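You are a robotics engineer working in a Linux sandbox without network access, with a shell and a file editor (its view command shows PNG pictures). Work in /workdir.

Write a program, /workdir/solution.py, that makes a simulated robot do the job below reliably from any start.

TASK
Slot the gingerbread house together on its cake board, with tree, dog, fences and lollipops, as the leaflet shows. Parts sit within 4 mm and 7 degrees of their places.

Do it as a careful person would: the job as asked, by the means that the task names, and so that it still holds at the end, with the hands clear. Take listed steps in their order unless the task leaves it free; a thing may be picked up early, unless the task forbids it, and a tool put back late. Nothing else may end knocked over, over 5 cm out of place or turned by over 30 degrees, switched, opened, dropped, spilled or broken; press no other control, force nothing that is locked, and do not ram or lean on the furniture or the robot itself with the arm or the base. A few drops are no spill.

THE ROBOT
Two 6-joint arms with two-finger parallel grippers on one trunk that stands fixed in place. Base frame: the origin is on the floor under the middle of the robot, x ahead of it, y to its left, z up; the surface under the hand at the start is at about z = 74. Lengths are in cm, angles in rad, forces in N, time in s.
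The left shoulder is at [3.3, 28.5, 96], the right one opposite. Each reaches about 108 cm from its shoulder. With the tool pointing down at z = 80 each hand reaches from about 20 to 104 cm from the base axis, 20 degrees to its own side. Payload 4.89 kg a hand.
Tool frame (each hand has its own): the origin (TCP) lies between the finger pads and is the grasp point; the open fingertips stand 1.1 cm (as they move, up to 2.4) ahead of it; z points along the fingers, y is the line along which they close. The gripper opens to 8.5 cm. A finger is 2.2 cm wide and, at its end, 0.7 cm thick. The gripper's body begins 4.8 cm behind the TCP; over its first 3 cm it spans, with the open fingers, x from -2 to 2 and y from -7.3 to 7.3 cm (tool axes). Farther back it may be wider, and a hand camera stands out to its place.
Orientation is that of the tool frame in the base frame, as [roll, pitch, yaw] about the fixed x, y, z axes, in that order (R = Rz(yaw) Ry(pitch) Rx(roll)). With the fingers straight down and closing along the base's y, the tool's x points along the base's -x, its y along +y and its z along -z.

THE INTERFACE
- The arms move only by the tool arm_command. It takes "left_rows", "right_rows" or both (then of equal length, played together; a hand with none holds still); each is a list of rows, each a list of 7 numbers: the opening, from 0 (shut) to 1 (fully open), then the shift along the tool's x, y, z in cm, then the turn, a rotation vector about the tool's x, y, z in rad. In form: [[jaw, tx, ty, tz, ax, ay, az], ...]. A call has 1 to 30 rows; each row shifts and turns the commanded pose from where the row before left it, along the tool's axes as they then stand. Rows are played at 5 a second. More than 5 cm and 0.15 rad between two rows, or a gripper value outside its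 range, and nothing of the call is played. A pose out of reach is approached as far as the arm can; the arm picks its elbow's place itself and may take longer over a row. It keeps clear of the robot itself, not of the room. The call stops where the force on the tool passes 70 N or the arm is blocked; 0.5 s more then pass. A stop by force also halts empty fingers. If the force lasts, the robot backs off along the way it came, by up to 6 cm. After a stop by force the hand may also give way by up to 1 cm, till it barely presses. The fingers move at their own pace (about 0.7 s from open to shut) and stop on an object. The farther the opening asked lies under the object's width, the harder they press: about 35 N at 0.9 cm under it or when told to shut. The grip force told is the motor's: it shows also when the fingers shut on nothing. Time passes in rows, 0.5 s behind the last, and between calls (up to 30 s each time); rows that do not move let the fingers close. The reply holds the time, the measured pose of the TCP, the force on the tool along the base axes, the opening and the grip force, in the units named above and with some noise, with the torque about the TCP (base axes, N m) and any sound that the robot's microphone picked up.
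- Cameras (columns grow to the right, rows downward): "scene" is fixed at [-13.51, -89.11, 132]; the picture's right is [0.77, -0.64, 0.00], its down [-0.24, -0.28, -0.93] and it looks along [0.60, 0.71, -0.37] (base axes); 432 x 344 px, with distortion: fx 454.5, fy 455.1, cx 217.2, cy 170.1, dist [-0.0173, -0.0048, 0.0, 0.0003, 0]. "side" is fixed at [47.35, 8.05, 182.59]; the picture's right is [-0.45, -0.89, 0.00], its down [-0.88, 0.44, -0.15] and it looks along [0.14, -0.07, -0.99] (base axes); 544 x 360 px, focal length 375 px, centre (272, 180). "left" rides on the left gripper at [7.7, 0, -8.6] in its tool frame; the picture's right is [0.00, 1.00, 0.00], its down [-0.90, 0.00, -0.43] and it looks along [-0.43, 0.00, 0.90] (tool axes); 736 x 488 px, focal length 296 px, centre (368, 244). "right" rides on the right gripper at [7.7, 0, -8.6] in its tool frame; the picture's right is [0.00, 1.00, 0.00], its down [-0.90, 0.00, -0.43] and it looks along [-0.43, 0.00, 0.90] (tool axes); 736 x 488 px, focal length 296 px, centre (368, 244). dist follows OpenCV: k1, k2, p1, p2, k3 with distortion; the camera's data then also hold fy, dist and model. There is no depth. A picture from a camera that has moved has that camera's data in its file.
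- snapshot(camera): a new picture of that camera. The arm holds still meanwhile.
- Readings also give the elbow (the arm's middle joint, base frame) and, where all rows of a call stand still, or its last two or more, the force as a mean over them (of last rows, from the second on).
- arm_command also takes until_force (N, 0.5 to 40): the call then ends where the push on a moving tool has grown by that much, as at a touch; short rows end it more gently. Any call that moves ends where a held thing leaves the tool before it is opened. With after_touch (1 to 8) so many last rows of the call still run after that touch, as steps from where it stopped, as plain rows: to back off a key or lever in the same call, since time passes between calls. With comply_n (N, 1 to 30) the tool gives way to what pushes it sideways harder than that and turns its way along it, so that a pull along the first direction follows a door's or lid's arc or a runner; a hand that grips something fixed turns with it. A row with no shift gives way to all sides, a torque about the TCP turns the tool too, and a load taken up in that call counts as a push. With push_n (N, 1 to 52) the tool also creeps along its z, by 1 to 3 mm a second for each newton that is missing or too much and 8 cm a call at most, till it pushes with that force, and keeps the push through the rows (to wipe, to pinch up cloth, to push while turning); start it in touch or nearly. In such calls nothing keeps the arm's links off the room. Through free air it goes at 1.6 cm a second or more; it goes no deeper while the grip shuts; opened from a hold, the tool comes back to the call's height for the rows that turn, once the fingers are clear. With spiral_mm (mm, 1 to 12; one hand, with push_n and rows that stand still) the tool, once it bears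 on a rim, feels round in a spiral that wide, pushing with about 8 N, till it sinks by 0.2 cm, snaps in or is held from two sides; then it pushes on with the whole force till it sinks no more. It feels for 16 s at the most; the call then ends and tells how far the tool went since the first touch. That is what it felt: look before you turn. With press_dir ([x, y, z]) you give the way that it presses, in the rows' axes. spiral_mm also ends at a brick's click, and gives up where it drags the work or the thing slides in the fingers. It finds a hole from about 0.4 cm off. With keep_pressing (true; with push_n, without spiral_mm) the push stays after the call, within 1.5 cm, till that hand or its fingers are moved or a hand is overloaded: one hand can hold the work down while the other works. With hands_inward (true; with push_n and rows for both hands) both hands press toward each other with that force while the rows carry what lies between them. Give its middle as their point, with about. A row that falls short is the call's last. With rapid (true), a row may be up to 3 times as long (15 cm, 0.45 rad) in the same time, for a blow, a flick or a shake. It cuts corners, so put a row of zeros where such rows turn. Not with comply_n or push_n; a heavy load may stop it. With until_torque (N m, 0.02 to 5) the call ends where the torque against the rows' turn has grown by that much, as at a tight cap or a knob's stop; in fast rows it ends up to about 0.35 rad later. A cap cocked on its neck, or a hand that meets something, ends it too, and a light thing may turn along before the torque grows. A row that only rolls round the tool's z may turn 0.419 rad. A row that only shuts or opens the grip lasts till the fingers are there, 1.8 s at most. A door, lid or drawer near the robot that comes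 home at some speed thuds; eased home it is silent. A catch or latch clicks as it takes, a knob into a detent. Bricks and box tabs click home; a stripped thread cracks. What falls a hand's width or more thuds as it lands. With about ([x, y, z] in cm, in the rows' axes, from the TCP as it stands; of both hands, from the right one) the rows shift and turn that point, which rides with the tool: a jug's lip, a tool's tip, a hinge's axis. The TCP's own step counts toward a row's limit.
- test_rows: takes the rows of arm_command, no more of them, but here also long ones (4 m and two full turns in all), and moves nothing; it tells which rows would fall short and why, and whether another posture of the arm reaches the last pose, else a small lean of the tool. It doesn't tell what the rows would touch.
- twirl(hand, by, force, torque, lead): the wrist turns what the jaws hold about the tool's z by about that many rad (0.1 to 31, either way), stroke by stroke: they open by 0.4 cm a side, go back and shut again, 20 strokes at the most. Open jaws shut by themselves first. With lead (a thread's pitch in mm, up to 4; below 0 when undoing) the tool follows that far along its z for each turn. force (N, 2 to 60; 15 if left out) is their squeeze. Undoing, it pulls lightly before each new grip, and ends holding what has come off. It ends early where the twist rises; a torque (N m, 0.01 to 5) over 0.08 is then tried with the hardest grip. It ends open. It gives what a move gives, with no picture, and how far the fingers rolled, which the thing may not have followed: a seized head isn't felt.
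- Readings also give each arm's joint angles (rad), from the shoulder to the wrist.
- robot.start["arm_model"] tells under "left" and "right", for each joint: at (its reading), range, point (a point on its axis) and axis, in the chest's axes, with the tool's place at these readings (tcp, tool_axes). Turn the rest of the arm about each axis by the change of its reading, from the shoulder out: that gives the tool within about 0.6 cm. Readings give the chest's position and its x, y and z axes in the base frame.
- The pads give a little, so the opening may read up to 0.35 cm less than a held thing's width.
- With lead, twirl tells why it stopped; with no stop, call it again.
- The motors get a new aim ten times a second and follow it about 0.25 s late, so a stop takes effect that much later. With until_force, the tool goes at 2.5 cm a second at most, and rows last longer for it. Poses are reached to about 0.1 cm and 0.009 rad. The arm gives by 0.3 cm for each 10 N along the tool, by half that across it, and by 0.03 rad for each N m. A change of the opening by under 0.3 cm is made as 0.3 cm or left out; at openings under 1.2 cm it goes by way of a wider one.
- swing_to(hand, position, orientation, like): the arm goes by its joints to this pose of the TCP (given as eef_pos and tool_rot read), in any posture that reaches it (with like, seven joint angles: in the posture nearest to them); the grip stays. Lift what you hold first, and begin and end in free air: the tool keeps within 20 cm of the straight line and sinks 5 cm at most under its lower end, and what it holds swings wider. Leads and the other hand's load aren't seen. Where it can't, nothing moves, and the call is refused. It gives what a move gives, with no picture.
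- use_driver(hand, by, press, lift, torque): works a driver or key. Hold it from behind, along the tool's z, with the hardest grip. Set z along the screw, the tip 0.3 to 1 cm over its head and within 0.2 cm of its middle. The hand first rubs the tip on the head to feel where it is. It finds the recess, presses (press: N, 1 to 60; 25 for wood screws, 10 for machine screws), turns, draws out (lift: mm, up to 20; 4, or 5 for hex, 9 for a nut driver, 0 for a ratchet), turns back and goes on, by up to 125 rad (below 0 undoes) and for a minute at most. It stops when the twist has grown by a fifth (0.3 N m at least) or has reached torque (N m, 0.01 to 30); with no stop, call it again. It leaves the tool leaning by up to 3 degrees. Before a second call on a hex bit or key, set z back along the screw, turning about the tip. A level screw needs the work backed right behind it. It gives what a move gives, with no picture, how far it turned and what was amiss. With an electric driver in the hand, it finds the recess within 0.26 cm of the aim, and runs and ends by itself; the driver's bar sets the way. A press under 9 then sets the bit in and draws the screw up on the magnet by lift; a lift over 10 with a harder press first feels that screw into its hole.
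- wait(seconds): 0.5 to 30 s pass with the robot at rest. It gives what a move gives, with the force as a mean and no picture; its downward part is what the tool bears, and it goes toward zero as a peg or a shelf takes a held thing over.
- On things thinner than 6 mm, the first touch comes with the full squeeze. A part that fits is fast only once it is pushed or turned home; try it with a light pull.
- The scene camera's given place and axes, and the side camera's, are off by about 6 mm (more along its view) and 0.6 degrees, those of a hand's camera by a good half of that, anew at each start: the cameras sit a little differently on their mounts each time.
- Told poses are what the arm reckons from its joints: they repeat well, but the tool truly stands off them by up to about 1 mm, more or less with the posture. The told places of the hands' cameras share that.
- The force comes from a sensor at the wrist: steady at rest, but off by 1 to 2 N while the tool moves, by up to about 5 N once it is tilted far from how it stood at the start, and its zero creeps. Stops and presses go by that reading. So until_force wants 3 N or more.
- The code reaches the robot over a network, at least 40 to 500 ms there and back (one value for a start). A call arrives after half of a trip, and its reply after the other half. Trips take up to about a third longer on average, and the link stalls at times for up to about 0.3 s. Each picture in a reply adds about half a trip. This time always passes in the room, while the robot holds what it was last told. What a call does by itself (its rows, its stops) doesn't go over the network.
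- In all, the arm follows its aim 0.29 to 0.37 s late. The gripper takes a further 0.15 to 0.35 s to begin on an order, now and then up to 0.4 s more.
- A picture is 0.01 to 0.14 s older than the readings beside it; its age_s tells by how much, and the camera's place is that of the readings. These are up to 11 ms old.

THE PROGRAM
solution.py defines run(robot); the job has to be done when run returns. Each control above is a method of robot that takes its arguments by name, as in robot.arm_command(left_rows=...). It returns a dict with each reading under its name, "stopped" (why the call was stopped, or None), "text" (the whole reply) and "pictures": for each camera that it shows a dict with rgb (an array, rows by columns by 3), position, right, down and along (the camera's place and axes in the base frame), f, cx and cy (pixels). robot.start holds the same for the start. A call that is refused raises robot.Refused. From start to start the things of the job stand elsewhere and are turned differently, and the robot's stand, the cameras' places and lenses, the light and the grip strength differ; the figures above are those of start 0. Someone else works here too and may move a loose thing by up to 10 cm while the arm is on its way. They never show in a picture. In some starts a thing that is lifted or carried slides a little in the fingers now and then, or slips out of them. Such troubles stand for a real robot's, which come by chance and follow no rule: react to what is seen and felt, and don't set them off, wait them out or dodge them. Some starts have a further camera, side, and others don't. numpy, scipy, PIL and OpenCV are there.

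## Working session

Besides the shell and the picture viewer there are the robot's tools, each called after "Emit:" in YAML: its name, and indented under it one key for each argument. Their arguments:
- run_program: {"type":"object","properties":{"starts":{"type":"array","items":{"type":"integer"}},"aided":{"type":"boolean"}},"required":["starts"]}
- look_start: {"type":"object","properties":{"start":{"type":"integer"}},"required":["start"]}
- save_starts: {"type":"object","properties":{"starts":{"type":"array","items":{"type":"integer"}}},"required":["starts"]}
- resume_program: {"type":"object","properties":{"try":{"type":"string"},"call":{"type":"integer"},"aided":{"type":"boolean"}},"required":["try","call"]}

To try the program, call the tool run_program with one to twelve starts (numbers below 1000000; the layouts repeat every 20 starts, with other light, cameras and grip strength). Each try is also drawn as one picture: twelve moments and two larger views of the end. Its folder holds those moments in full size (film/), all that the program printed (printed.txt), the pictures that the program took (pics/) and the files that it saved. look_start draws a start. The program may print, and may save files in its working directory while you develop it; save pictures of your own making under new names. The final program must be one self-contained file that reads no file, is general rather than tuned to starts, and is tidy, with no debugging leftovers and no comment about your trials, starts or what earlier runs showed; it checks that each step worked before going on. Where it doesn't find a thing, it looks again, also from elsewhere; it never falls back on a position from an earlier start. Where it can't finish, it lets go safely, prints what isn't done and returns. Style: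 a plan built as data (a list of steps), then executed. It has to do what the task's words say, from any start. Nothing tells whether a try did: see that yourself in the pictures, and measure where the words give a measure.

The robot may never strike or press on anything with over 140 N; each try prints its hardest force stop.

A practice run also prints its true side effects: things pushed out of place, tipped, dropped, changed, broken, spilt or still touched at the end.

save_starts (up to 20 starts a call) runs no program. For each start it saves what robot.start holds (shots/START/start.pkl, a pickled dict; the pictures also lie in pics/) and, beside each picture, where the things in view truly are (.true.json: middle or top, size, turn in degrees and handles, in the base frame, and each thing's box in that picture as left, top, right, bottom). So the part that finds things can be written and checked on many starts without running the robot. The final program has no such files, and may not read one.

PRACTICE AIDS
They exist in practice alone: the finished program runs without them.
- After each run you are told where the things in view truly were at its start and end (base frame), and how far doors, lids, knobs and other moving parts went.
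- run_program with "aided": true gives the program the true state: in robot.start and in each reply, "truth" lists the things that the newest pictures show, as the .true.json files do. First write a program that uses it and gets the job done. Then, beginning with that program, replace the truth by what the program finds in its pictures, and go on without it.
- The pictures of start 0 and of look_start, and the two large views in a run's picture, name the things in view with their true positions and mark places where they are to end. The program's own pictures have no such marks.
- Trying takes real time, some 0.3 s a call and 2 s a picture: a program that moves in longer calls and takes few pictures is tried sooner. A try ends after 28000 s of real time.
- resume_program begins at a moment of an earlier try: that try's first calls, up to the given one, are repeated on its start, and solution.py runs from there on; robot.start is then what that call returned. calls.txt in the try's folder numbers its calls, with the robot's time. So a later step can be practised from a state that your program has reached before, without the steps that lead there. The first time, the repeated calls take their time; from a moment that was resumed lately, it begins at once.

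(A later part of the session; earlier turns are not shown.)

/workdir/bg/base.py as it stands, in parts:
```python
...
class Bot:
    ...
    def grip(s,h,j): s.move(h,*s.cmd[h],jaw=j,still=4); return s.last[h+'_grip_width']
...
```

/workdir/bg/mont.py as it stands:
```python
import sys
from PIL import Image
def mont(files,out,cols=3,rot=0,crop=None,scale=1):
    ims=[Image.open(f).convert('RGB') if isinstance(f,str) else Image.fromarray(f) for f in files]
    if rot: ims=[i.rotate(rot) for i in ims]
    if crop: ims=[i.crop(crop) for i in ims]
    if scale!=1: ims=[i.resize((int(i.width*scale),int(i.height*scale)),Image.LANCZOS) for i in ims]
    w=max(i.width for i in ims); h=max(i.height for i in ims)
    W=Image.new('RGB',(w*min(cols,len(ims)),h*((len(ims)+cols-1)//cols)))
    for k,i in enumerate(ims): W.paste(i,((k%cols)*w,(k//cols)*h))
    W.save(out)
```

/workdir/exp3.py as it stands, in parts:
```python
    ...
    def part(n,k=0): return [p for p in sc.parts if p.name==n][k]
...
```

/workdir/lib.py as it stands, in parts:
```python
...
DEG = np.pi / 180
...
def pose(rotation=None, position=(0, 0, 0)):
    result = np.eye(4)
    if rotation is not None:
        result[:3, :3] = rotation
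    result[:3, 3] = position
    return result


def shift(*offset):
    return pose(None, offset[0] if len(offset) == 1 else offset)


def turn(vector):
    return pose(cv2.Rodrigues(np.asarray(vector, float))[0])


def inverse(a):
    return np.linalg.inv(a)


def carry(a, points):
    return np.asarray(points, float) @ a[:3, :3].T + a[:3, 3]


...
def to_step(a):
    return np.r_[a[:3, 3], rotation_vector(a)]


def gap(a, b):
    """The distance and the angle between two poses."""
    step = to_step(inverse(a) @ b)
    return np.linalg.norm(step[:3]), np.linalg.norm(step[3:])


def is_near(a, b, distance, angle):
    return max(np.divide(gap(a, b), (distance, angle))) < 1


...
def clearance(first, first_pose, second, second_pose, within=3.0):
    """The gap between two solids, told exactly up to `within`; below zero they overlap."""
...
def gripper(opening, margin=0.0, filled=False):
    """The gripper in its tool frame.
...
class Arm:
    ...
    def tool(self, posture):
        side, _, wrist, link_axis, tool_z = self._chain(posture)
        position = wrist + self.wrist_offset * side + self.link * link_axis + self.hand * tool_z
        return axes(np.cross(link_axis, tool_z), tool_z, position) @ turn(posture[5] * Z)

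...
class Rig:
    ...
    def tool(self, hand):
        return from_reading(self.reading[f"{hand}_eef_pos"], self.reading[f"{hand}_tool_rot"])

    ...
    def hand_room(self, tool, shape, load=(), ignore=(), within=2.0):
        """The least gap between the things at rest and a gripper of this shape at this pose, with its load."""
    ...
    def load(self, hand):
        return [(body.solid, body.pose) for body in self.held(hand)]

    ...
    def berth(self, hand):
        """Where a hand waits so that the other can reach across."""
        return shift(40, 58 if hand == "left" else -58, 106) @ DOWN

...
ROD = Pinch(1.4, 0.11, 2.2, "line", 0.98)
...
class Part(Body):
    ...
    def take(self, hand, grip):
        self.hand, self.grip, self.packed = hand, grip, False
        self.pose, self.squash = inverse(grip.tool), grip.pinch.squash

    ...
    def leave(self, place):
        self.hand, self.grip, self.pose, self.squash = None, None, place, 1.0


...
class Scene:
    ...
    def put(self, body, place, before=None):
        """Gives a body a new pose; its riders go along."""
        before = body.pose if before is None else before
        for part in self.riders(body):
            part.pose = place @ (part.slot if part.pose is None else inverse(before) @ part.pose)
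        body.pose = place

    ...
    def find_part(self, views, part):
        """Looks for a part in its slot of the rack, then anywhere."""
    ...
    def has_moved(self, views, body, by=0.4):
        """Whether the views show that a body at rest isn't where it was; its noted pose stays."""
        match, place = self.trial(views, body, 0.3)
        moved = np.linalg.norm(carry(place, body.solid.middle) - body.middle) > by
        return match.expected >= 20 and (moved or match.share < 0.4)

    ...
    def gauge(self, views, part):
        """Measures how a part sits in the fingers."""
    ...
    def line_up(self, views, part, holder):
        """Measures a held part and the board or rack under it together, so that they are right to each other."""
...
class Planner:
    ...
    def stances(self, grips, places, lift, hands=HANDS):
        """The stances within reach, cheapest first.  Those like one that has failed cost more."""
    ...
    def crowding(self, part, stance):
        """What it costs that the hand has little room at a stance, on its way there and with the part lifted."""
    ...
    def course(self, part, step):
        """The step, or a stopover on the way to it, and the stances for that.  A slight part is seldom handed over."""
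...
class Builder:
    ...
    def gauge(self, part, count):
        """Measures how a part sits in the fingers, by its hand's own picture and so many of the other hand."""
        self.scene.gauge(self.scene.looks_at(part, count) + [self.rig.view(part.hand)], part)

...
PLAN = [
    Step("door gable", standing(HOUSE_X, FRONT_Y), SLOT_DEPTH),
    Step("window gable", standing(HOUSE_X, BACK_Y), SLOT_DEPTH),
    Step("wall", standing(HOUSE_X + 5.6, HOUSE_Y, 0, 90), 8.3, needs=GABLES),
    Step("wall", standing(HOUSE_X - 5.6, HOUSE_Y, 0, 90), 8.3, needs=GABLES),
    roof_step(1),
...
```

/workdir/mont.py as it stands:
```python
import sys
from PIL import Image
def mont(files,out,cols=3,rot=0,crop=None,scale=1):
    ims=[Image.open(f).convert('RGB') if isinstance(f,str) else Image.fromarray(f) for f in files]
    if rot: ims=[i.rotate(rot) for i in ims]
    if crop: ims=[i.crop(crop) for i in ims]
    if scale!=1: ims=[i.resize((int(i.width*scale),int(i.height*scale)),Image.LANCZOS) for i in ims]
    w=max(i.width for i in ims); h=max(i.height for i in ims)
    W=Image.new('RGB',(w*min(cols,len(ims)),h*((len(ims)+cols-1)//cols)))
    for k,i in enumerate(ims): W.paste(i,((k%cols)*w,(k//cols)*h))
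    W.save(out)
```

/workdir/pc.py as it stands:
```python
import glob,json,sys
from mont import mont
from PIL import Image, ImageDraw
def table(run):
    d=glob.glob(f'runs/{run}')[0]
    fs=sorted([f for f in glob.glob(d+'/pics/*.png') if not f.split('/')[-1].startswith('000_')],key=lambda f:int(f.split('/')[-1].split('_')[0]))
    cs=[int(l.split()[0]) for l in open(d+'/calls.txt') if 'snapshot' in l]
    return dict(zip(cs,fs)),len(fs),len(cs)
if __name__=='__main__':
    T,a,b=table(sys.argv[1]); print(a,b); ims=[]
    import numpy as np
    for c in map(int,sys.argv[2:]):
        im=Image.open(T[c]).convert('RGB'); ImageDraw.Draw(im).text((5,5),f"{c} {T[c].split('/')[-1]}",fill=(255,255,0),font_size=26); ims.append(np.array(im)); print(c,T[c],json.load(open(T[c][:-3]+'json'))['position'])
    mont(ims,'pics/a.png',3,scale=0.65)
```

View /workdir/runs/049_start115/film.png

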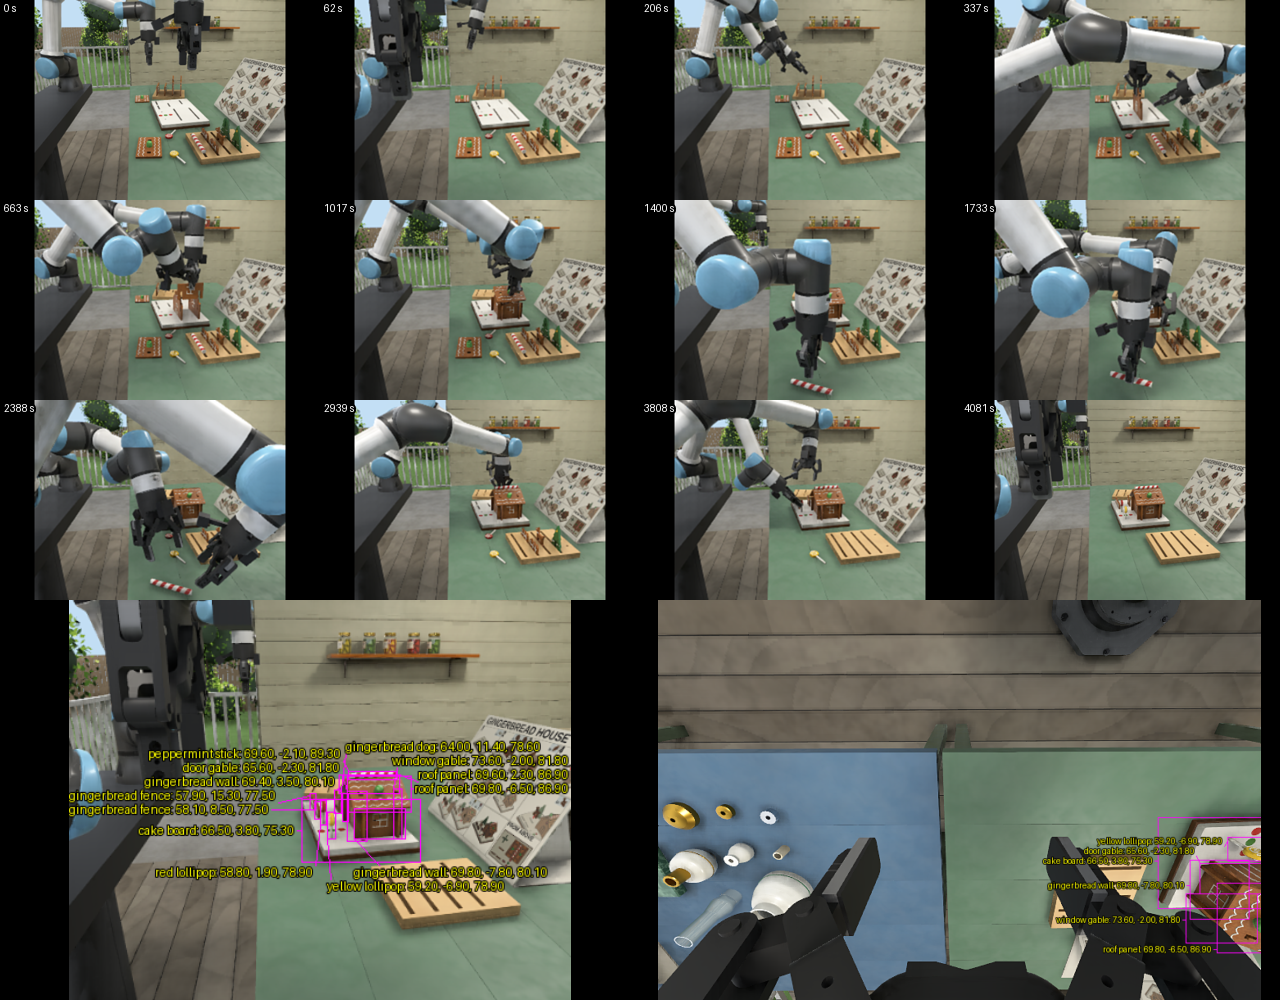

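```bash
cd /workdir; sed -n 1,192p src/e_kit.py; python3 - <<'EOF'
from pc import table
import json,numpy as np
T,a,b=table('049_start115'); tm={int(l.split()[0]):float(l.split()[1]) for l in open('runs/049_start115/calls.txt') if l.split()[0].isdigit()}
print(a,b)
for c,f in T.items():
    if 1250<tm[c]<2750:
        j=json.load(open(f[:-3]+'json')); print(c,int(tm[c]),f.split('_')[-1][0],np.round(j['position']).astype(int),end=' | ')
EOF
```

```text
# ---------------------------------------------------- the parts and grips

HALF_TURN = turn(np.pi * Z)
BACK = shift(0, 0, -4.5)


@dataclass
class Pinch:
    """A width between the pads, how far under it the fingers are ordered and the force that this should give.

    The parts are soft and keep a dent, so the fingers are never told to shut on them.
    The pads touch in a "face", along a "line" that runs with the part's y, or at a "point",
    and they squash the part to a share of its size.
    """
    width: float
    under: float
    force: float
    touch: str
    squash: float = 1.0


FACES = Pinch(THICK, 0.08, 3.6, "face")
KNOB = Pinch(2.0, 0.18, 3.4, "point", 0.96)
ROD = Pinch(1.4, 0.11, 2.2, "line", 0.98)
RIM = Pinch(3.0, 0.112, 2.0, "line", 0.99)


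@dataclass(eq=False)
class Grip:
    """A way to hold a part: the tool's pose in the part's frame.  A firm grip will do to set the part in."""
    tool: np.ndarray
    pinch: Pinch
    cost: float
    firm: bool

    @property
    def opening(self):
        return min(self.pinch.width + 1.2, FULL_OPENING)

    def play(self):
        """The doubt of the held part's pose: it can slide along the pads and turn between them."""
        frame = self.tool @ shift(0, 0, 1.3)
        if self.pinch.touch == "line":
            frame = axes(frame[:3, 1], Y, frame[:3, 3])
        rocking, rolling = {"face": (0.01, 0.01), "line": (0.015, 0.1), "point": (0.1, 0.1)}[self.pinch.touch]
        return doubt((0.4, 0.04, 0.4, rocking, 0.12, rolling), frame)


def leaning(tilts):
    """Each tilt to either side, with the hand camera on either side."""
    return itertools.product(sorted({*tilts, *np.negative(tilts)}), (np.eye(4), HALF_TURN))


def pad_grips(centre, approach, cost, tilts=(0, 12, 19, 26, 38), closing=Y, pinch=FACES):
    """Grips with the ends of the pads round this centre."""
    back = shift(0, 0, 1.05 - fingertip(pinch.width))
    return [Grip(axes(closing, approach, centre) @ turn(tilt * DEG * Y) @ back @ flip,
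                 pinch, cost + (tilt / 30) ** 2, True) for tilt, flip in leaning(tilts)]


def tip_grips(deepest, approach, closing, pinch, cost, tilts=(0, 15, 30), firm=True, easy_tilt=25):
    """Grips with the fingertips on a low thing; however they lean, they go no deeper than this point."""
    grips = []
    for tilt, flip in leaning(tilts):
        inset = 0.5 - abs(tilt) / (90 if pinch is RIM else 200)
        grips.append(Grip(axes(closing, approach, deepest) @ shift(0, 0, -inset * np.sin(abs(tilt) * DEG))
                          @ turn(tilt * DEG * Y) @ shift((1.1 - inset) * np.sign(tilt), 0, -fingertip(pinch.width))
                          @ flip, pinch, cost + (tilt / easy_tilt) ** 2, firm))
    return grips


def edge_grips(x, z, angle, width, cost=0.0):
    """Grips across two edges of a plate that lies on either face."""
    closing, pinch = np.cos(angle * DEG) * X + np.sin(angle * DEG) * Z, Pinch(width, 0.1, 2.0, "line")
    return [grip for side in (1, -1)
            for grip in tip_grips((x, side * 0.22, z), side * Y, closing, pinch, 1.5 + cost, (0, 15), False)]


def plate_grips(*spots):
    """Grips from the top at the first spot (x, z), and at a cost at the others and their mirror images."""
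    (x, z), *others = spots
    return pad_grips((x, 0, z), -Z, 0) + [grip for x, z in others for side in (1, -1)
                                           for grip in pad_grips((side * x, 0, z), -Z, 0.7)]


def side_grips(x, z):
    return [grip for side in (1, -1) for grip in pad_grips((side * x, 0, z), -side * X, 2.5, (0, 25))]


def heading(angle):
    return np.cos(angle * DEG) * X + np.sin(angle * DEG) * Y


@dataclass(eq=False)
class Kind:
    """A shape of part: its grips, the turns that leave it the same and the axes that may be up when it lies.

    A loose part comes lying on the table.  `twists` are turns of it that pictures hardly tell apart.
    A slight part bears only a very light grip and shows badly against the board.
    """
    solid: Solid
    grips: list
    alike: tuple = (np.eye(4), HALF_TURN)
    lying: tuple = (Y, -Y)
    twists: tuple = (np.eye(4),)
    loose: bool = False
    slight: bool = False


GABLE_KIND = Kind(GABLE, plate_grips((0, 10.95), (2.0, 9.6)) + side_grips(5.6, 3.5)
                  + edge_grips(4.22, 11.55, -35, 1.2) + edge_grips(-4.22, 11.55, 35, 1.2))
WALL_KIND = Kind(WALL, plate_grips((0, 5.55), (0.7, 5.55), (1.8, 5.55), (3.8, 5.6)) + side_grips(4.4, 5.0)
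                 + edge_grips(0, 3.5, 90, 7.0)
                 + edge_grips(2.1, 3.5, 90, 7.0, 0.5) + edge_grips(-2.1, 3.5, 90, 7.0, 0.5))
FORKED_KIND = Kind(FORKED_HALF, plate_grips((0, 5.45), (1.2, 4.0)) + side_grips(1.7, 2.6) + edge_grips(0, 1.2, 0, 6.4))
POINTED_KIND = Kind(POINTED_HALF, plate_grips((0, 8.2), (1.8, 4.0)) + side_grips(1.9, 2.0) + edge_grips(0, 0.4, 0, 6.4))
DOG_KIND = Kind(DOG, plate_grips((-0.3, 3.5), (1.3, 3.6)) + side_grips(1.5, 3.4) + edge_grips(0, 0.9, 0, 5.6)
                + edge_grips(0.45, 2.2, 90, 4.4, 0.5), alike=(np.eye(4),))
FENCE_KIND = Kind(FENCE, plate_grips((0, 2.95), (1.6, 3.0)) + side_grips(1.7, 2.8) + edge_grips(0, 1.4, 0, 5.6)
                  + edge_grips(0, 2.25, 90, 4.5, 0.5))
ROOF_KIND = Kind(ROOF, [grip for angle in range(0, 180, 30) for grip in tip_grips(
    (0, 0, THICK + 0.2), -Z, heading(90 + angle), KNOB, 0.8 * abs(np.cos(angle * DEG)), (0, 15, 30, 45))]
    + [grip for side in (1, -1) for grip in pad_grips((0, side * 5.6, THICK / 2), -side * Y, 4.0, (0, 30), Z)]
    + [grip for side in (1, -1) for y in (0, 2, -2)
       for grip in pad_grips((side * 3.2, y, THICK / 2), -side * X, 4.0 + abs(y) / 2, (0, 17, 34, 50), Z)],
    lying=(Z,), loose=True)
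ROLLS = [turn(angle * DEG * Y) for angle in range(0, 360, 30)]
STICK_KIND = Kind(STICK, [grip for y in (0, 2, -2, 3.8, -3.8) for roll in ROLLS
                          for grip in tip_grips(y * Y + 0.42 * roll[:3, 2], roll[:3, 2], roll[:3, 0], ROD, abs(y) / 4)],
                  alike=tuple(flip @ roll for flip in (np.eye(4), HALF_TURN) for roll in ROLLS),
                  lying=tuple(roll[:3, 2] for roll in ROLLS), loose=True)


def lollipop_kind(tone):
    """A lollipop is held across its head, and the hand leans so that it can set upright what it took lying.

    One that lies close against something is taken almost along its stem, with the pads set aside to miss that.
    """
    head, grips = LOLLIPOP_HEAD * Z, []
    for angle in (0, 20, -20, 40, -40):
        across, _, up = turn(angle * DEG * Y)[:3, :3].T
        grips += pad_grips(head + 0.2 * up, -up, abs(angle) / 40, (0, 20, 40), across, RIM)
        for side in (Y, -Y):
            grips += tip_grips(head + 0.37 * side, side, across, RIM, abs(angle) / 40, (0, 25, 36, 45, 54), True, 60)
    for (angle, aside), sense, side in itertools.product(((54, 0.55), (61, 0.72), (68, 0.88)), (1, -1), (Y, -Y)):
        across, _, up = turn(sense * angle * DEG * Y)[:3, :3].T
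        grips += tip_grips(head + 0.37 * side + aside * up, side, across, RIM, 3 * aside, (0,), False)
    twists = tuple(turn(angle * DEG * Z) for angle in (0, 30, -30, 90))
    return Kind(lollipop(tone), grips, twists=twists, loose=True, slight=True)


@dataclass(eq=False)
class Part(Body):
    """A part of the kit: packed in a rack or loose at first, then in a grip, at last in its seat on the board."""
    kind: Kind = None
    rack: Body = None
    slot: np.ndarray = None
    packed: bool = False
    grip: Grip = None
    step: "Step" = None
    misses: int = 0
    poor_grips: int = 0

    def take(self, hand, grip):
        self.hand, self.grip, self.packed = hand, grip, False
        self.pose, self.squash = inverse(grip.tool), grip.pinch.squash

    def bite(self):
        """How far within the pads' edges a lollipop's head is held."""
        x, _, z = carry(self.pose, LOLLIPOP_HEAD * Z + np.outer(np.linspace(-0.3, 0.3, 5), Y)).T
        return np.minimum(1.1 - np.abs(x), fingertip(self.grip.pinch.width) - z).max()

    def leave(self, place):
        self.hand, self.grip, self.pose, self.squash = None, None, place, 1.0


def new_kit():
    """The two racks and all the parts, as the kit comes packed."""
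    house, garden = Body(HOUSE_RACK, None, "house rack"), Body(GARDEN_RACK, None, "garden rack")
    contents = [("door gable", GABLE_KIND, house, 0, 2.5), ("window gable", GABLE_KIND, house, 0, 7.5),
                ("wall", WALL_KIND, house, 0, -2.5), ("wall", WALL_KIND, house, 0, -7.5),
                ("forked tree half", FORKED_KIND, garden, -3.9, 4), ("pointed tree half", POINTED_KIND, garden, 3.9, 4),
                ("dog", DOG_KIND, garden, 0, 0), ("fence", FENCE_KIND, garden, -3.9, -4),
                ("fence", FENCE_KIND, garden, 3.9, -4)]
    loose = [("roof panel", ROOF_KIND), ("roof panel", ROOF_KIND), ("red lollipop", lollipop_kind("red")),
             ("yellow lollipop", lollipop_kind("yellow")), ("peppermint stick", STICK_KIND)]
    return [garden, house], (
        [Part(kind.solid, None, name, None, kind, rack, shift(x, y, -RACK_DEPTH), True)
         for name, kind, rack, x, y in contents]
        + [Part(kind.solid, None, name, None, kind) for name, kind in loose])
282 282
442 1260 r [ 67 -21  92] | 453 1303 l [ 41  -1 107] | 456 1316 l [ 59  17 103] | 457 1317 r [ 62  -2 102] | 461 1342 l [ 58 -23  90] | 465 1360 l [ 39 -20  94] | 466 1361 r [ 48 -40  88] | 471 1374 r [ 60 -48  93] | 473 1378 l [ 46 -35  90] | 477 1400 r [ 47 -41  90] | 485 1431 l [ 59  18 103] | 488 1444 l [ 41   1 107] | 489 1445 r [ 62  -2 102] | 493 1470 l [ 59 -23  90] | 497 1490 l [ 35 -23  94] | 498 1491 r [ 48 -41  88] | 503 1503 r [ 48 -43  93] | 505 1508 r [ 63 -53  90] | 508 1521 r [ 47 -41  90] | 519 1566 l [ 40  -1 107] | 522 1578 l [ 61  26 107] | 523 1579 r [ 62  -2 102] | 527 1605 l [ 56 -23  90] | 529 1611 l [ 66 -26  90] | 530 1612 r [ 48 -41  88] | 535 1624 r [ 48 -42  93] | 537 1630 r [ 60 -56  90] | 540 1641 r [ 47 -41  90] | 552 1689 l [ 59  25 107] | 555 1701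 l [ 40  -2 107] | 556 1702 r [ 62  -2 102] | 560 1728 l [ 57 -23  90] | 562 1733 l [ 66 -27  90] | 563 1734 r [ 48 -41  88] | 568 1749 r [ 60 -48  93] | 570 1756 l [ 49 -33  90] | 574 1777 r [ 47 -41  90] | 585 1815 l [ 41   0 107] | 588 1828 l [ 73  27 107] | 589 1828 r [ 62  -2 102] | 593 1855 l [ 63 -25  90] | 597 1874 l [ 39 -20  94] | 598 1874 r [ 48 -40  88] | 603 1887 r [ 60 -48  93] | 605 1892 l [ 56 -28  84] | 609 1913 r [ 47 -41  90] | 618 1948 l [ 40  -3 107] | 621 1960 l [ 64  26 107] | 622 1960 r [ 62  -2 102] | 626 1987 l [ 60 -24  90] | 630 2005 l [ 34 -24  94] | 631 2006 r [ 48 -41  88] | 636 2018 r [ 48 -42  93] | 638 2023 r [ 60 -56  90] | 640 2035 r [ 47 -41  90] | 651 2079 l [ 41   1 107] | 654 2091 l [ 58  17 103] | 655 2092 r [ 62  -2 102] | 659 2118 l [ 57 -23  90] | 661 2123 l [ 64 -25  90] | 662 2123 r [ 48 -41  88] | 667 2138 r [ 60 -47  93] | 669 2144 l [ 55 -28  84] | 673 2165 r [ 47 -41  90] | 681 2196 l [ 57  24 107] | 683 2202 l [ 79  25 107] | 684 2203 r [ 62  -2 102] | 688 2230 l [ 57 -23  90] | 690 2234 l [ 60 -24  90] | 691 2235 r [ 48 -40  88] | 697 2249 r [ 48 -43  93] | 699 2256 r [ 66 -46  90] | 701 2268 r [ 47 -41  90] | 712 2313 l [ 41  -1 107] | 715 2326 l [ 70  27 107] | 716 2326 r [ 62  -2 102] | 720 2352 l [ 64 -25  90] | 724 2370 l [ 42 -19  94] | 725 2371 r [ 48 -40  88] | 730 2384 r [ 60 -47  93] | 732 2388 l [ 47 -34  89] | 736 2409 r [ 47 -41  90] | 745 2442 l [ 41   0 107] | 748 2455 l [ 58  17 103] | 749 2456 r [ 62  -2 102] | 753 2481 l [ 63 -25  90] | 757 2499 l [ 40 -19  94] | 758 2499 r [ 48 -40  88] | 763 2512 r [ 60 -47  93] | 765 2517 l [ 47 -34  90] | 769 2538 r [ 47 -41  90] | 780 2577 l [ 41  -2 107] | 783 2590 l [ 59  18 103] | 784 2591 r [ 62  -2 102] | 788 2614 l [ 60 -24  90] | 792 2633 l [ 38 -21  94] |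 793 2633 r [ 48 -41  88] | 798 2646 r [ 60 -47  93] | 800 2652 r [ 42 -41  90] | 802 2659 r [ 47 -41  90] | 812 2694 l [ 40  -1 107] | 813 2695 r [ 62  -2 102] | 817 2721 l [ 57 -29  92] | 820 2732 l [ 57 -39 101] | 821 2733 r [ 46 -49  90] | 823 2740 l [ 49 -32  94] | 
```

```bash
cd /workdir; rm -f pics/a.png; python3 pc.py 049_start115 477 485 489 522 523 498 812 813 817 >/dev/null; cat un.py | head -60
```

```text
"""views and calibration of an unaided run, from its pictures"""
import os,json,glob,pickle
from PIL import Image
from mock0 import *
from pc import table
from dv import campose,draw
from mont import mont
np.set_printoptions(precision=2,suppress=True,linewidth=170)
def pic(f):
    j=json.load(open(f[:-3]+'json')); C=campose(j); j.update(right=C[:3,0],down=C[:3,1],along=C[:3,2]); j['rgb']=np.array(Image.open(f).convert('RGB')); return j
def load(run):
    d=glob.glob(f'runs/{run}')[0]; robot=Mock(int(d.split('start')[1])%20); T,_,_=table(run)
    b=Builder(robot,PLAN); rig,sc=b.rig,b.scene
    def view(c):
        f=T[c]; h='left' if 'left' in f else 'right'; p=pic(f); tool=rig._camera(p)@inverse(rig.nominal[h])
        return View(h,p,{h:tool,other(h):rig.berth(other(h))},dict.fromkeys(HANDS,8.5),rig.mounts[h])
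    cache=d+'/state.pkl'; allb=[sc.board,sc.leaflet]+sc.racks+sc.parts
    if not os.path.exists(cache):
        cs=sorted(T); V=[view(c) for c in cs[:8]]; assert sc.find_board(V); sc.find_leaflet(V)
        more=iter([[view(c) for c in cs[8:13]],[view(c) for c in cs[13:18]]]); sc.looks_at=lambda *a:next(more); rig.park=lambda h:1
        sc.calibrate(V); del sc.looks_at, rig.park
        for r in sc.racks: sc.find_holder(V,r)
        for p in sc.parts: sc.find_part(V,p)
        pickle.dump(dict(m={h:(m.pose,m.margin,m.gains) for h,m in rig.mounts.items()},table=sc.table,poses=[x.pose for x in allb]),open(cache,'wb'))
    S=pickle.load(open(cache,'rb')); sc.table=S['table']
    for h,m in S['m'].items(): rig.mounts[h].pose,rig.mounts[h].margin,rig.mounts[h].gains=m
    for x,p in zip(allb,S['poses']): x.pose=p
    rig.bodies=[x for x in allb if x.pose is not None]
    return b,view,T
def s89():
    b,view,T=load('043_start89'); sc=b.scene
    roofs=sorted([p for p in sc.parts if 'roof' in p.name],key=lambda p:p.pose[1,3])
    for st,p in zip(PLAN[:5],sc.parts[:4]+roofs[:1]): p.pose=sc.board.pose@st.seat; p.step=st; p.packed=False
    return b,view,T,roofs[1]
if __name__=='__main__':
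    b,view,T,roof=s89(); sc=b.scene
    for x in b.rig.bodies: print(x.name,x.middle)
    for cs in ([409,412,414,417],):
        V=[view(c) for c in cs]; print(sc.find_part(V,roof),roof.middle,roof.pose[:3,:3].T)
    print([c for c in T if 400<c<640])
```

View /workdir/pics/a.png

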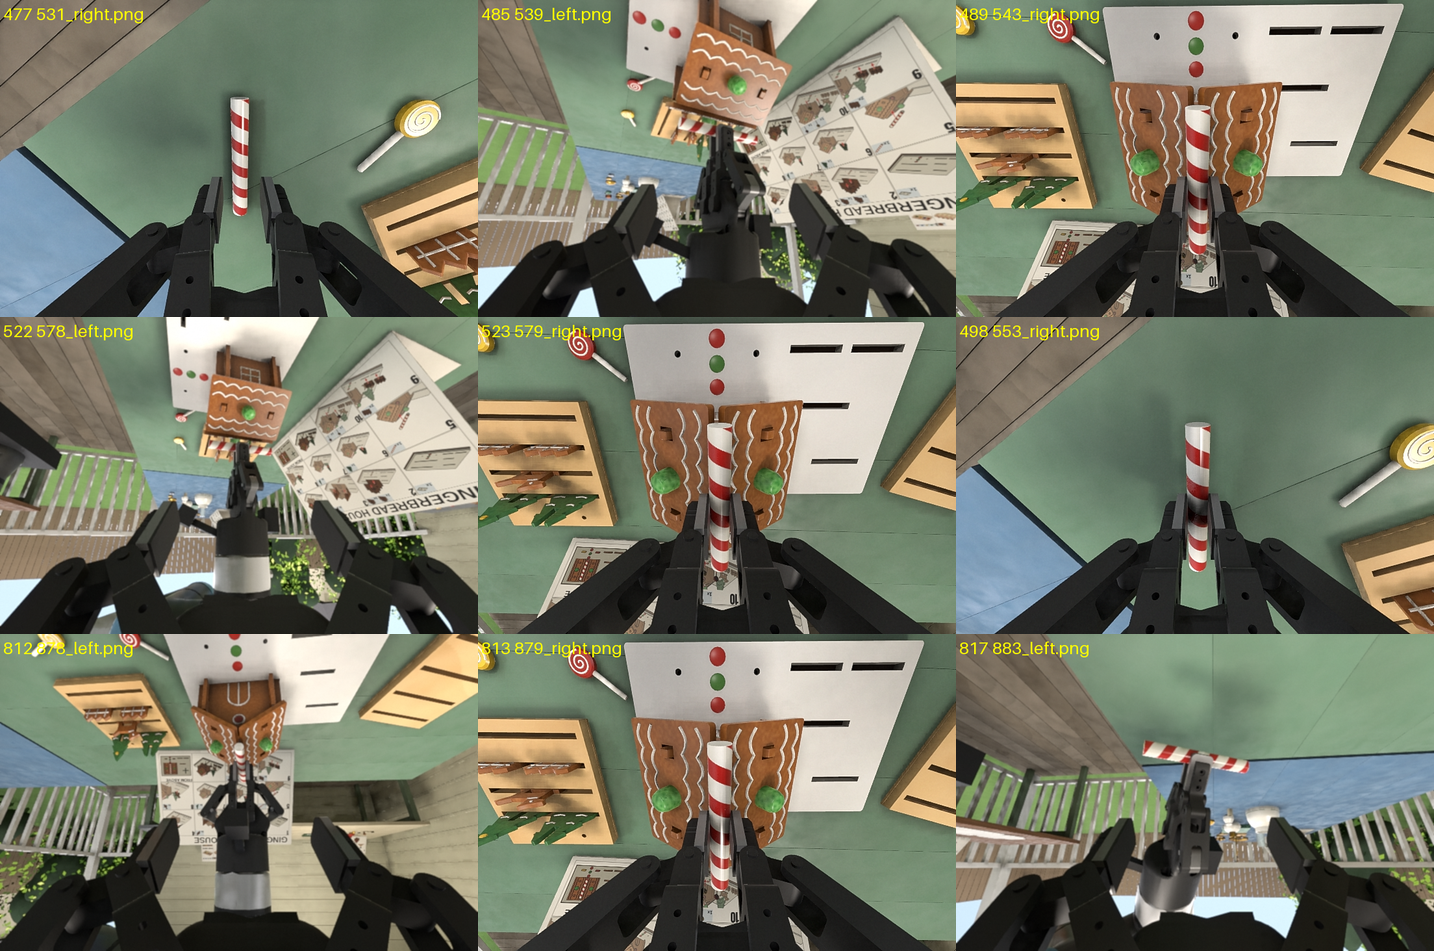

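```bash
cd /workdir; cat > t70.py <<'EOF'
from un import *
b,view,T=load('049_start115'); sc,rig,pl=b.scene,b.rig,b.planner
roofs=[p for p in sc.parts if 'roof' in p.name]
for st,p in zip(PLAN[:6],sc.parts[:4]+roofs): p.pose=sc.board.pose@st.seat; p.step=st; p.packed=False
stick=sc.parts[-1]; step=PLAN[6]; print(sc.board.middle,stick.middle)
def desc(s): return f"{s.hand[0]}{'' if s.place is None else '/%d'%np.degrees(np.arccos(-s.tool[2,2].clip(-1,1)))}:{s.cost:.1f}+{s.crowding or 0:.1f}"
def d(a,b):
    s=to_step(inverse(a)@b); return f"{s[:3].round(2)}{np.degrees(s[3:]).round(1)}"
for loc,(l1,l2,r) in (((471,473),(485,488,489)),((503,505),(519,522,523)),((535,537),(552,555,556)),((568,570),(585,588,589))):
    stick.leave(stick.pose); rig.tool=lambda h: rig.berth(h)
    ok=sc.find_part([view(c) for c in loc],stick); print('found',ok,stick.middle)
    _,chain=pl.course(stick,step); print(*map(desc,chain))
    stick.take('right',chain[0].grip); st=chain[-1]
    V=[view(c) for c in (l1,l2,r)]; R=V[2].tools['right']
    for v in V: v.tools['right']=R; v.openings['right']=1.6
    print('tool vs planned',d(shift(st.lift)@st.tool,R))
    rig.tool=lambda h: R if h=='right' else rig.berth(h)
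    g=stick.grip.tool; B=sc.board.pose
    print('moved',sc.has_moved(V,sc.board,.8)); sc.gauge(V,stick); print('gauge',d(g,stick.grip.tool))
    seat=inverse(B)@st.place
    sc.line_up(V,stick,sc.board); print('line_up',d(g,stick.grip.tool),'board',d(B,sc.board.pose))
    goal=sc.board.pose@seat@stick.grip.tool; print('near',is_near(goal,st.tool,.5,4*DEG),gap(goal,st.tool))
    _,chain=pl.course(stick,step); print(*map(desc,chain))
    seats=[sc.board.pose@step.seat@t for t in stick.kind.alike]
    for s in pl.stances([stick.grip],seats,1.8*Z,['right'])[:4]:
        print('  direct',desc(s),pl.crowding(stick,s),[round(rig.hand_room(s.tool,gripper(o),(),[stick],.6),2) for o in (2.6,2.0,1.4)],[round(clearance(gripper(o),s.grip.tool,stick.solid,np.eye(4),.3),2) for o in (2.6,2.0)])
EOF
OMP_NUM_THREADS=1 timeout 550 python3 t70.py
```

```text
[66.55  3.83 75.47] [ 66.88 -28.29  76.7 ]
found True [ 54.07 -44.96  74.71]
r/0:0.0+1.2 r/0:0.0+2.0
tool vs planned [-0.11  0.02 -0.08][0.2 0.  0.1]
moved False
gauge [-0.11  0.05 -0.01][ 2.5 -0.2  0. ]
line_up [-0.11  0.04  0.  ][ 2.4 -0.2  0. ] board [-0.01 -0.04 -0.  ][-0.  0.  0.]
near True (np.float64(0.08810837282442106), np.float64(0.04235650791077775))
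r:0.0+0.0 r/2:0.0+2.2
  direct r/2:0.0+0.0 2.2283465288460502 [np.float64(0.41), np.float64(0.22), np.float64(0.04)] [0.3, np.float64(0.26)]
  direct r/27:0.4+0.0 inf [np.float64(-0.15), np.float64(-0.22), np.float64(-0.24)] [0.3, np.float64(0.26)]
  direct r/32:0.5+0.0 inf [np.float64(-0.27), np.float64(-0.32), np.float64(-0.34)] [0.3, np.float64(0.26)]
  direct r/2:0.7+0.0 2.228346528846109 [np.float64(0.41), np.float64(0.22), np.float64(0.04)] [0.3, np.float64(0.26)]
found True [ 54.01 -45.09  74.71]
r/0:0.0+1.2 r/0:0.0+2.0
tool vs planned [-0.05  0.1   0.01][ 0.1 -0.   0. ]
moved False
gauge [-0.07  0.05 -0.03][2.6 0.  0. ]
line_up [-0.07  0.05 -0.02][ 2.6 -0.  -0. ] board [ 0.01  0.01 -0.01][-0. -0. -0.]
near True (np.float64(0.09139821667658354), np.float64(0.04603512124846221))
r:0.0+0.0 r/2:0.0+2.2
  direct r/2:0.0+0.0 2.1659905235208554 [np.float64(0.42), np.float64(0.23), np.float64(0.06)] [0.3, np.float64(0.25)]
  direct r/27:0.4+0.0 inf [np.float64(-0.13), np.float64(-0.2), np.float64(-0.21)] [0.3, np.float64(0.25)]
  direct r/32:0.5+0.0 inf [np.float64(-0.26), np.float64(-0.3), np.float64(-0.31)] [0.3, np.float64(0.25)]
  direct r/2:0.7+0.0 2.1659905235207417 [np.float64(0.42), np.float64(0.23), np.float64(0.06)] [0.3, np.float64(0.25)]
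found True [ 53.98 -45.09  74.71]
r/0:0.0+1.2 r/0:0.0+2.0
tool vs planned [-0.02  0.03 -0.09][-0.1  0.1  0.1]
moved False
gauge [-0.08  0.05 -0.09][2.6 0.2 0. ]
line_up [-0.08  0.05 -0.08][ 2.7  0.2 -0. ] board [ 0.   -0.    0.01][0. 0. 0.]
near True (np.float64(0.12954027972778775), np.float64(0.04695732698677358))
r:0.0+0.0 r/2:0.0+2.0
  direct r/2:0.0+0.0 1.9671980140890288 [np.float64(0.47), np.float64(0.28), np.float64(0.11)] [0.3, np.float64(0.25)]
  direct r/27:0.4+0.0 inf [np.float64(-0.07), np.float64(-0.14), np.float64(-0.15)] [0.3, np.float64(0.25)]
  direct r/32:0.5+0.0 inf [np.float64(-0.2), np.float64(-0.24), np.float64(-0.26)] [0.3, np.float64(0.25)]
  direct r/2:0.7+0.0 1.9671980140888556 [np.float64(0.47), np.float64(0.28), np.float64(0.11)] [0.3, np.float64(0.25)]
found True [ 53.97 -45.    74.71]
r/0:0.0+1.2 r/0:0.0+2.0
tool vs planned [ 0.01  0.06 -0.05][ 0.1  0.1 -0.2]
moved False
gauge [-0.06  0.05 -0.04][2.5 0.2 0.1]
line_up [-0.06  0.04 -0.03][2.4 0.1 0. ] board [-0.01  0.01 -0.  ][-0. -0.  0.]
near True (np.float64(0.090729192748485), np.float64(0.04171265507252845))
r:0.0+0.0 r/2:0.0+2.1
  direct r/2:0.0+0.0 2.147542244571 [np.float64(0.43), np.float64(0.24), np.float64(0.06)] [0.3, np.float64(0.25)]
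  direct r/27:0.4+0.0 inf [np.float64(-0.13), np.float64(-0.2), np.float64(-0.21)] [0.3, np.float64(0.25)]
  direct r/32:0.5+0.0 inf [np.float64(-0.25), np.float64(-0.29), np.float64(-0.31)] [0.3, np.float64(0.25)]
  direct r/2:0.7+0.0 2.1475422445708268 [np.float64(0.43), np.float64(0.24), np.float64(0.06)] [0.3, np.float64(0.25)]
```

```bash
cd /workdir; cat > t71.py <<'EOF'
from un import *
import lib
b,view,T=load('049_start115'); sc,rig,pl=b.scene,b.rig,b.planner
roofs=[p for p in sc.parts if 'roof' in p.name]
for st,p in zip(PLAN[:6],sc.parts[:4]+roofs): p.pose=sc.board.pose@st.seat; p.step=st; p.packed=False
stick=sc.parts[-1]; step=PLAN[6]; B=sc.board.pose
def desc(s): return f"{s.hand[0]}{'' if s.place is None else '/%d'%np.degrees(np.arccos(-s.tool[2,2].clip(-1,1)))}:{s.cost:.1f}+{s.crowding or 0:.1f}"
def d(a,b):
    s=to_step(inverse(a)@b); return f"{s[:3].round(2)}{np.degrees(s[3:]).round(1)}"
rig.tool=lambda h: rig.berth(h)
sc.find_part([view(c) for c in (471,473)],stick); _,chain=pl.course(stick,step); g0=chain[0].grip
for touch in ('line','face'):
  lib.ROD.touch=touch
  for cs in ((485,488,489),(519,522,523),(552,555,556),(618,621,622)):
    for roll in (0,30,60):
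        sc.put(sc.board,B)
        stick.take('right',replace(g0,tool=turn(roll*DEG*Y)@g0.tool))
        V=[view(c) for c in cs]; R=V[2].tools['right']
        for v in V: v.tools['right']=R; v.openings['right']=1.6
        rig.tool=lambda h: R if h=='right' else rig.berth(h)
        g=stick.grip.tool; sc.gauge(V,stick); sc.line_up(V,stick,sc.board)
        _,chain=pl.course(stick,step); print(touch,cs[0],roll,d(g,stick.grip.tool),*map(desc,chain),flush=True)
EOF
OMP_NUM_THREADS=1 timeout 570 python3 t71.py
```

```text
line 485 0 [-0.11  0.04 -0.  ][ 2.4 -0.2  0. ] r:0.0+0.0 r/2:0.0+2.2
line 485 30 [-0.11  0.07  0.  ][ 3.3 -0.2  0. ] r:0.0+0.0 r/3:0.3+1.6 r/0:0.0+1.3 r/0:0.0+2.0
line 485 60 [-0.11  0.05  0.  ][ 2.7 -0.1  0.1] r:0.0+0.0 r/2:0.3+1.5 r/0:0.0+1.3 r/0:0.0+2.0
line 519 0 [-0.07  0.05 -0.02][ 2.6 -0.1 -0. ] r:0.0+0.0 r/2:0.0+2.2
line 519 30 [-0.07  0.08 -0.02][ 3.7 -0.   0.1] r:0.0+0.0 r/3:0.3+1.5 r/0:0.0+1.3 r/0:0.0+2.0
line 519 60 [-0.06  0.04 -0.03][ 2.  -0.2 -0.1] r:0.0+0.0 r/1:0.0+2.1
line 552 0 [-0.08  0.05 -0.07][2.6 0.1 0. ] r:0.0+0.0 r/2:0.0+2.0
line 552 30 [-0.08  0.08 -0.07][3.5 0.1 0.1] r:0.0+0.0 r/3:0.0+2.1
line 552 60 [-0.08  0.05 -0.08][ 2.7 -0.   0.1] r:0.0+0.0 r/2:0.0+2.0
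line 618 0 [-0.08  0.04  0.06][ 2.4  0.  -0. ] r:0.0+0.0 r/2:0.3+1.8 r/0:0.0+1.4 r/0:0.0+2.0
line 618 30 [-0.09  0.06  0.06][3.3 0.1 0.1] r:0.0+0.0 r/3:0.3+1.8 r/0:0.0+1.3 r/0:0.0+2.0
line 618 60 [-0.08  0.04  0.05][ 2.3 -0.   0. ] r:0.0+0.0 r/2:0.3+1.7 r/0:0.0+1.3 r/0:0.0+2.0
face 485 0 [-0.11 -0.04 -0.01][ 0.1 -0.2  0. ] r:0.0+0.0 r/0:0.0+2.1
face 485 30 [-0.11 -0.04  0.  ][ 0.1 -0.2  0. ] r:0.0+0.0 r/0:0.0+2.1
face 485 60 [-0.1  -0.03 -0.01][ 0.1 -0.2  0. ] r:0.0+0.0 r/0:0.0+2.0
face 519 0 [-0.07 -0.04 -0.02][ 0.1 -0.   0. ] r:0.0+0.0 r/0:0.0+2.1
face 519 30 [-0.06 -0.04 -0.02][ 0.1 -0.2  0. ] r:0.0+0.0 r/0:0.0+2.0
face 519 60 [-0.06 -0.03 -0.03][ 0.1 -0.2 -0. ] r:0.0+0.0 r/0:0.0+2.0
face 552 0 [-0.08 -0.04 -0.07][0.1 0.1 0. ] r:0.0+0.0 r/0:0.0+1.9
face 552 30 [-0.08 -0.04 -0.08][ 0.1 -0.   0. ] r:0.0+0.0 r/0:0.0+1.8
face 552 60 [-0.08 -0.04 -0.07][0.1 0.1 0.1] r:0.0+0.0 r/0:0.0+1.9
face 618 0 [-0.09 -0.04  0.06][ 0.1  0.  -0. ] r:0.0+0.0 r/0:0.3+1.6 r/0:0.0+1.4 r/0:0.0+2.0
face 618 30 [-0.09 -0.04  0.06][0.1 0.1 0. ] r:0.0+0.0 r/0:0.3+1.5 r/0:0.0+1.3 r/0:0.0+2.0
face 618 60 [-0.08 -0.03  0.05][ 0.1 -0.  -0. ] r:0.0+0.0 r/0:0.3+1.5 r/0:0.0+1.3 r/0:0.0+2.0
```

```bash
cd /workdir; cat > t72.py <<'EOF'
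from verify import *
N=['cake board','window gable','door gable','wall','wall','roof panel','roof panel','peppermint stick','forked tree half','pointed tree half','dog','fence','fence','red lollipop','yellow lollipop']
out={k:[] for k in range(len(PLAN))}
for l in open('e043.txt').readlines()+open('e049.txt').readlines():
    n,t=l.split(':'); v=[np.array(list(map(float,p.split()))) for p in t.split('|')]
    def offs(yaw):
        B=shift(v[0][0],v[0][1],76.6)@turn(yaw*DEG*Z); r=[]
        for st in PLAN:
            m=carry(st.seat,solid[st.part].middle)
            r.append(min((carry(inverse(B),p[:3])-m for a,p in zip(N,v) if a==st.part),key=np.linalg.norm))
        return np.array(r)
    yaw=min(v[0][2]+np.linspace(-.5,.5,21),key=lambda y:(offs(y)[[0,1,7,9,10,11]]**2).sum())
    o=offs(yaw); k=np.linalg.norm(o,axis=1).argmax(); print(n,PLAN[k].part,(10*np.linalg.norm(o[k])).round(1),end=' | ')
    for k in out: out[k].append(o[k])
print()
for k,o in out.items(): o=10*np.array(o); print(PLAN[k].part.ljust(18),'mean',o.mean(0).round(1),'sd',o.std(0).round(1),'max',np.linalg.norm(o,axis=1).max().round(1))
EOF
OMP_NUM_THREADS=1 python3 t72.py; python3 - <<'EOF'
from pc import table
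import json,numpy as np
T,a,b=table('049_start116'); cs=sorted(T)
for p,c in zip(cs,cs[1:]):
    if c-p>30: print('gap',p,c,[x for x in cs if p-12<x<c+20])
EOF
```

```text
81 yellow lollipop 2.6 | 82 yellow lollipop 2.0 | 83 wall 1.0 | 84 red lollipop 1.6 | 85 red lollipop 2.0 | 87 door gable 1.4 | 88 red lollipop 1.6 | 90 roof panel 0.9 | 99 yellow lollipop 2.6 | 100 yellow lollipop 2.4 | 106 roof panel 1.8 | 109 roof panel 1.5 | 111 peppermint stick 1.8 | 113 roof panel 1.1 | 115 roof panel 2.5 | 116 dog 1.3 | 117 yellow lollipop 2.4 | 122 yellow lollipop 2.6 | 124 roof panel 2.0 | 
door gable         mean [0.2 0.2 0. ] sd [0.7 0.5 0. ] max 1.4
window gable       mean [ 0.2 -0.2  0. ] sd [0.5 0.4 0. ] max 1.5
wall               mean [ 0. -0.  0.] sd [0.8 0.7 0. ] max 1.6
wall               mean [0.4 0.1 0. ] sd [0.7 0.4 0. ] max 1.9
roof panel         mean [ 0.6  0.3 -0.4] sd [0.5 0.8 0. ] max 2.1
roof panel         mean [-0.1  0.  -0.4] sd [0.5 0.9 0. ] max 2.5
peppermint stick   mean [ 0.1  0.1 -0.1] sd [0.5 0.8 0. ] max 1.8
forked tree half   mean [0.  0.1 0. ] sd [0.4 0.3 0. ] max 0.9
pointed tree half  mean [0.2 0.  0. ] sd [0.7 0.5 0. ] max 1.8
dog                mean [ 0.1 -0.1  0.4] sd [0.5 0.4 0.2] max 1.3
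fence              mean [ 0.  -0.1  0.5] sd [0.3 0.5 0. ] max 1.1
fence              mean [ 0.1 -0.1  0.5] sd [0.4 0.4 0. ] max 1.1
red lollipop       mean [ 0.2 -0.   0.1] sd [0.6 0.8 0. ] max 2.0
yellow lollipop    mean [-0.4 -0.2  0.1] sd [1. 1. 0.] max 2.6
gap 121 157 [118, 120, 121, 157, 158, 163, 165, 167, 169, 172]
gap 186 232 [183, 185, 186, 232, 233, 237, 239, 242, 244, 248]
gap 260 294 [257, 259, 260, 294, 295, 301, 304, 306, 308, 310]
gap 505 539 [502, 504, 505, 539, 540, 544, 546, 549, 551, 554]
gap 624 747 [621, 623, 624, 747, 749, 750, 756, 758, 759]
```

```bash
cd /workdir; rm -f pics/a.png; python3 pc.py 049_start116 621 623 624 747 749 750 756 758 759; sed -n 625,660p runs/049_start116/calls.txt | awk '{printf "%s:%s ",$1,$2}'
```

```text
186 186
621 runs/049_start116/pics/676_left.png [38.84, 13.54, 93.77]
623 runs/049_start116/pics/678_left.png [60.31, 27.32, 89.8]
624 runs/049_start116/pics/679_right.png [66.41, -0.73, 90.61]
747 runs/049_start116/pics/805_left.png [38.12, 6.26, 93.68]
749 runs/049_start116/pics/807_left.png [41.94, 21.03, 93.59]
750 runs/049_start116/pics/808_right.png [66.15, 14.07, 90.53]
756 runs/049_start116/pics/814_left.png [38.43, 11.46, 93.82]
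758 runs/049_start116/pics/816_left.png [47.09, 27.58, 93.67]
759 runs/049_start116/pics/817_right.png [66.33, 3.03, 92.44]
625:1512.2 626:1514.3 627:1515.2 628:1517.3 629:1519.2 630:1521.1 631:1522.8 632:1524.7 633:1526.4 634:1528.1 635:1530.0 636:1531.7 637:1532.6 638:1534.7 639:1535.6 640:1537.7 641:1538.6 642:1540.7 643:1541.6 644:1543.5 645:1545.4 646:1547.1 647:1549.0 648:1549.9 649:1552.0 650:1552.9 651:1555.0 652:1555.9 653:1558.0 654:1558.9 655:1561.0 656:1562.9 657:1563.8 658:1565.9 659:1566.8 660:1568.9 
```

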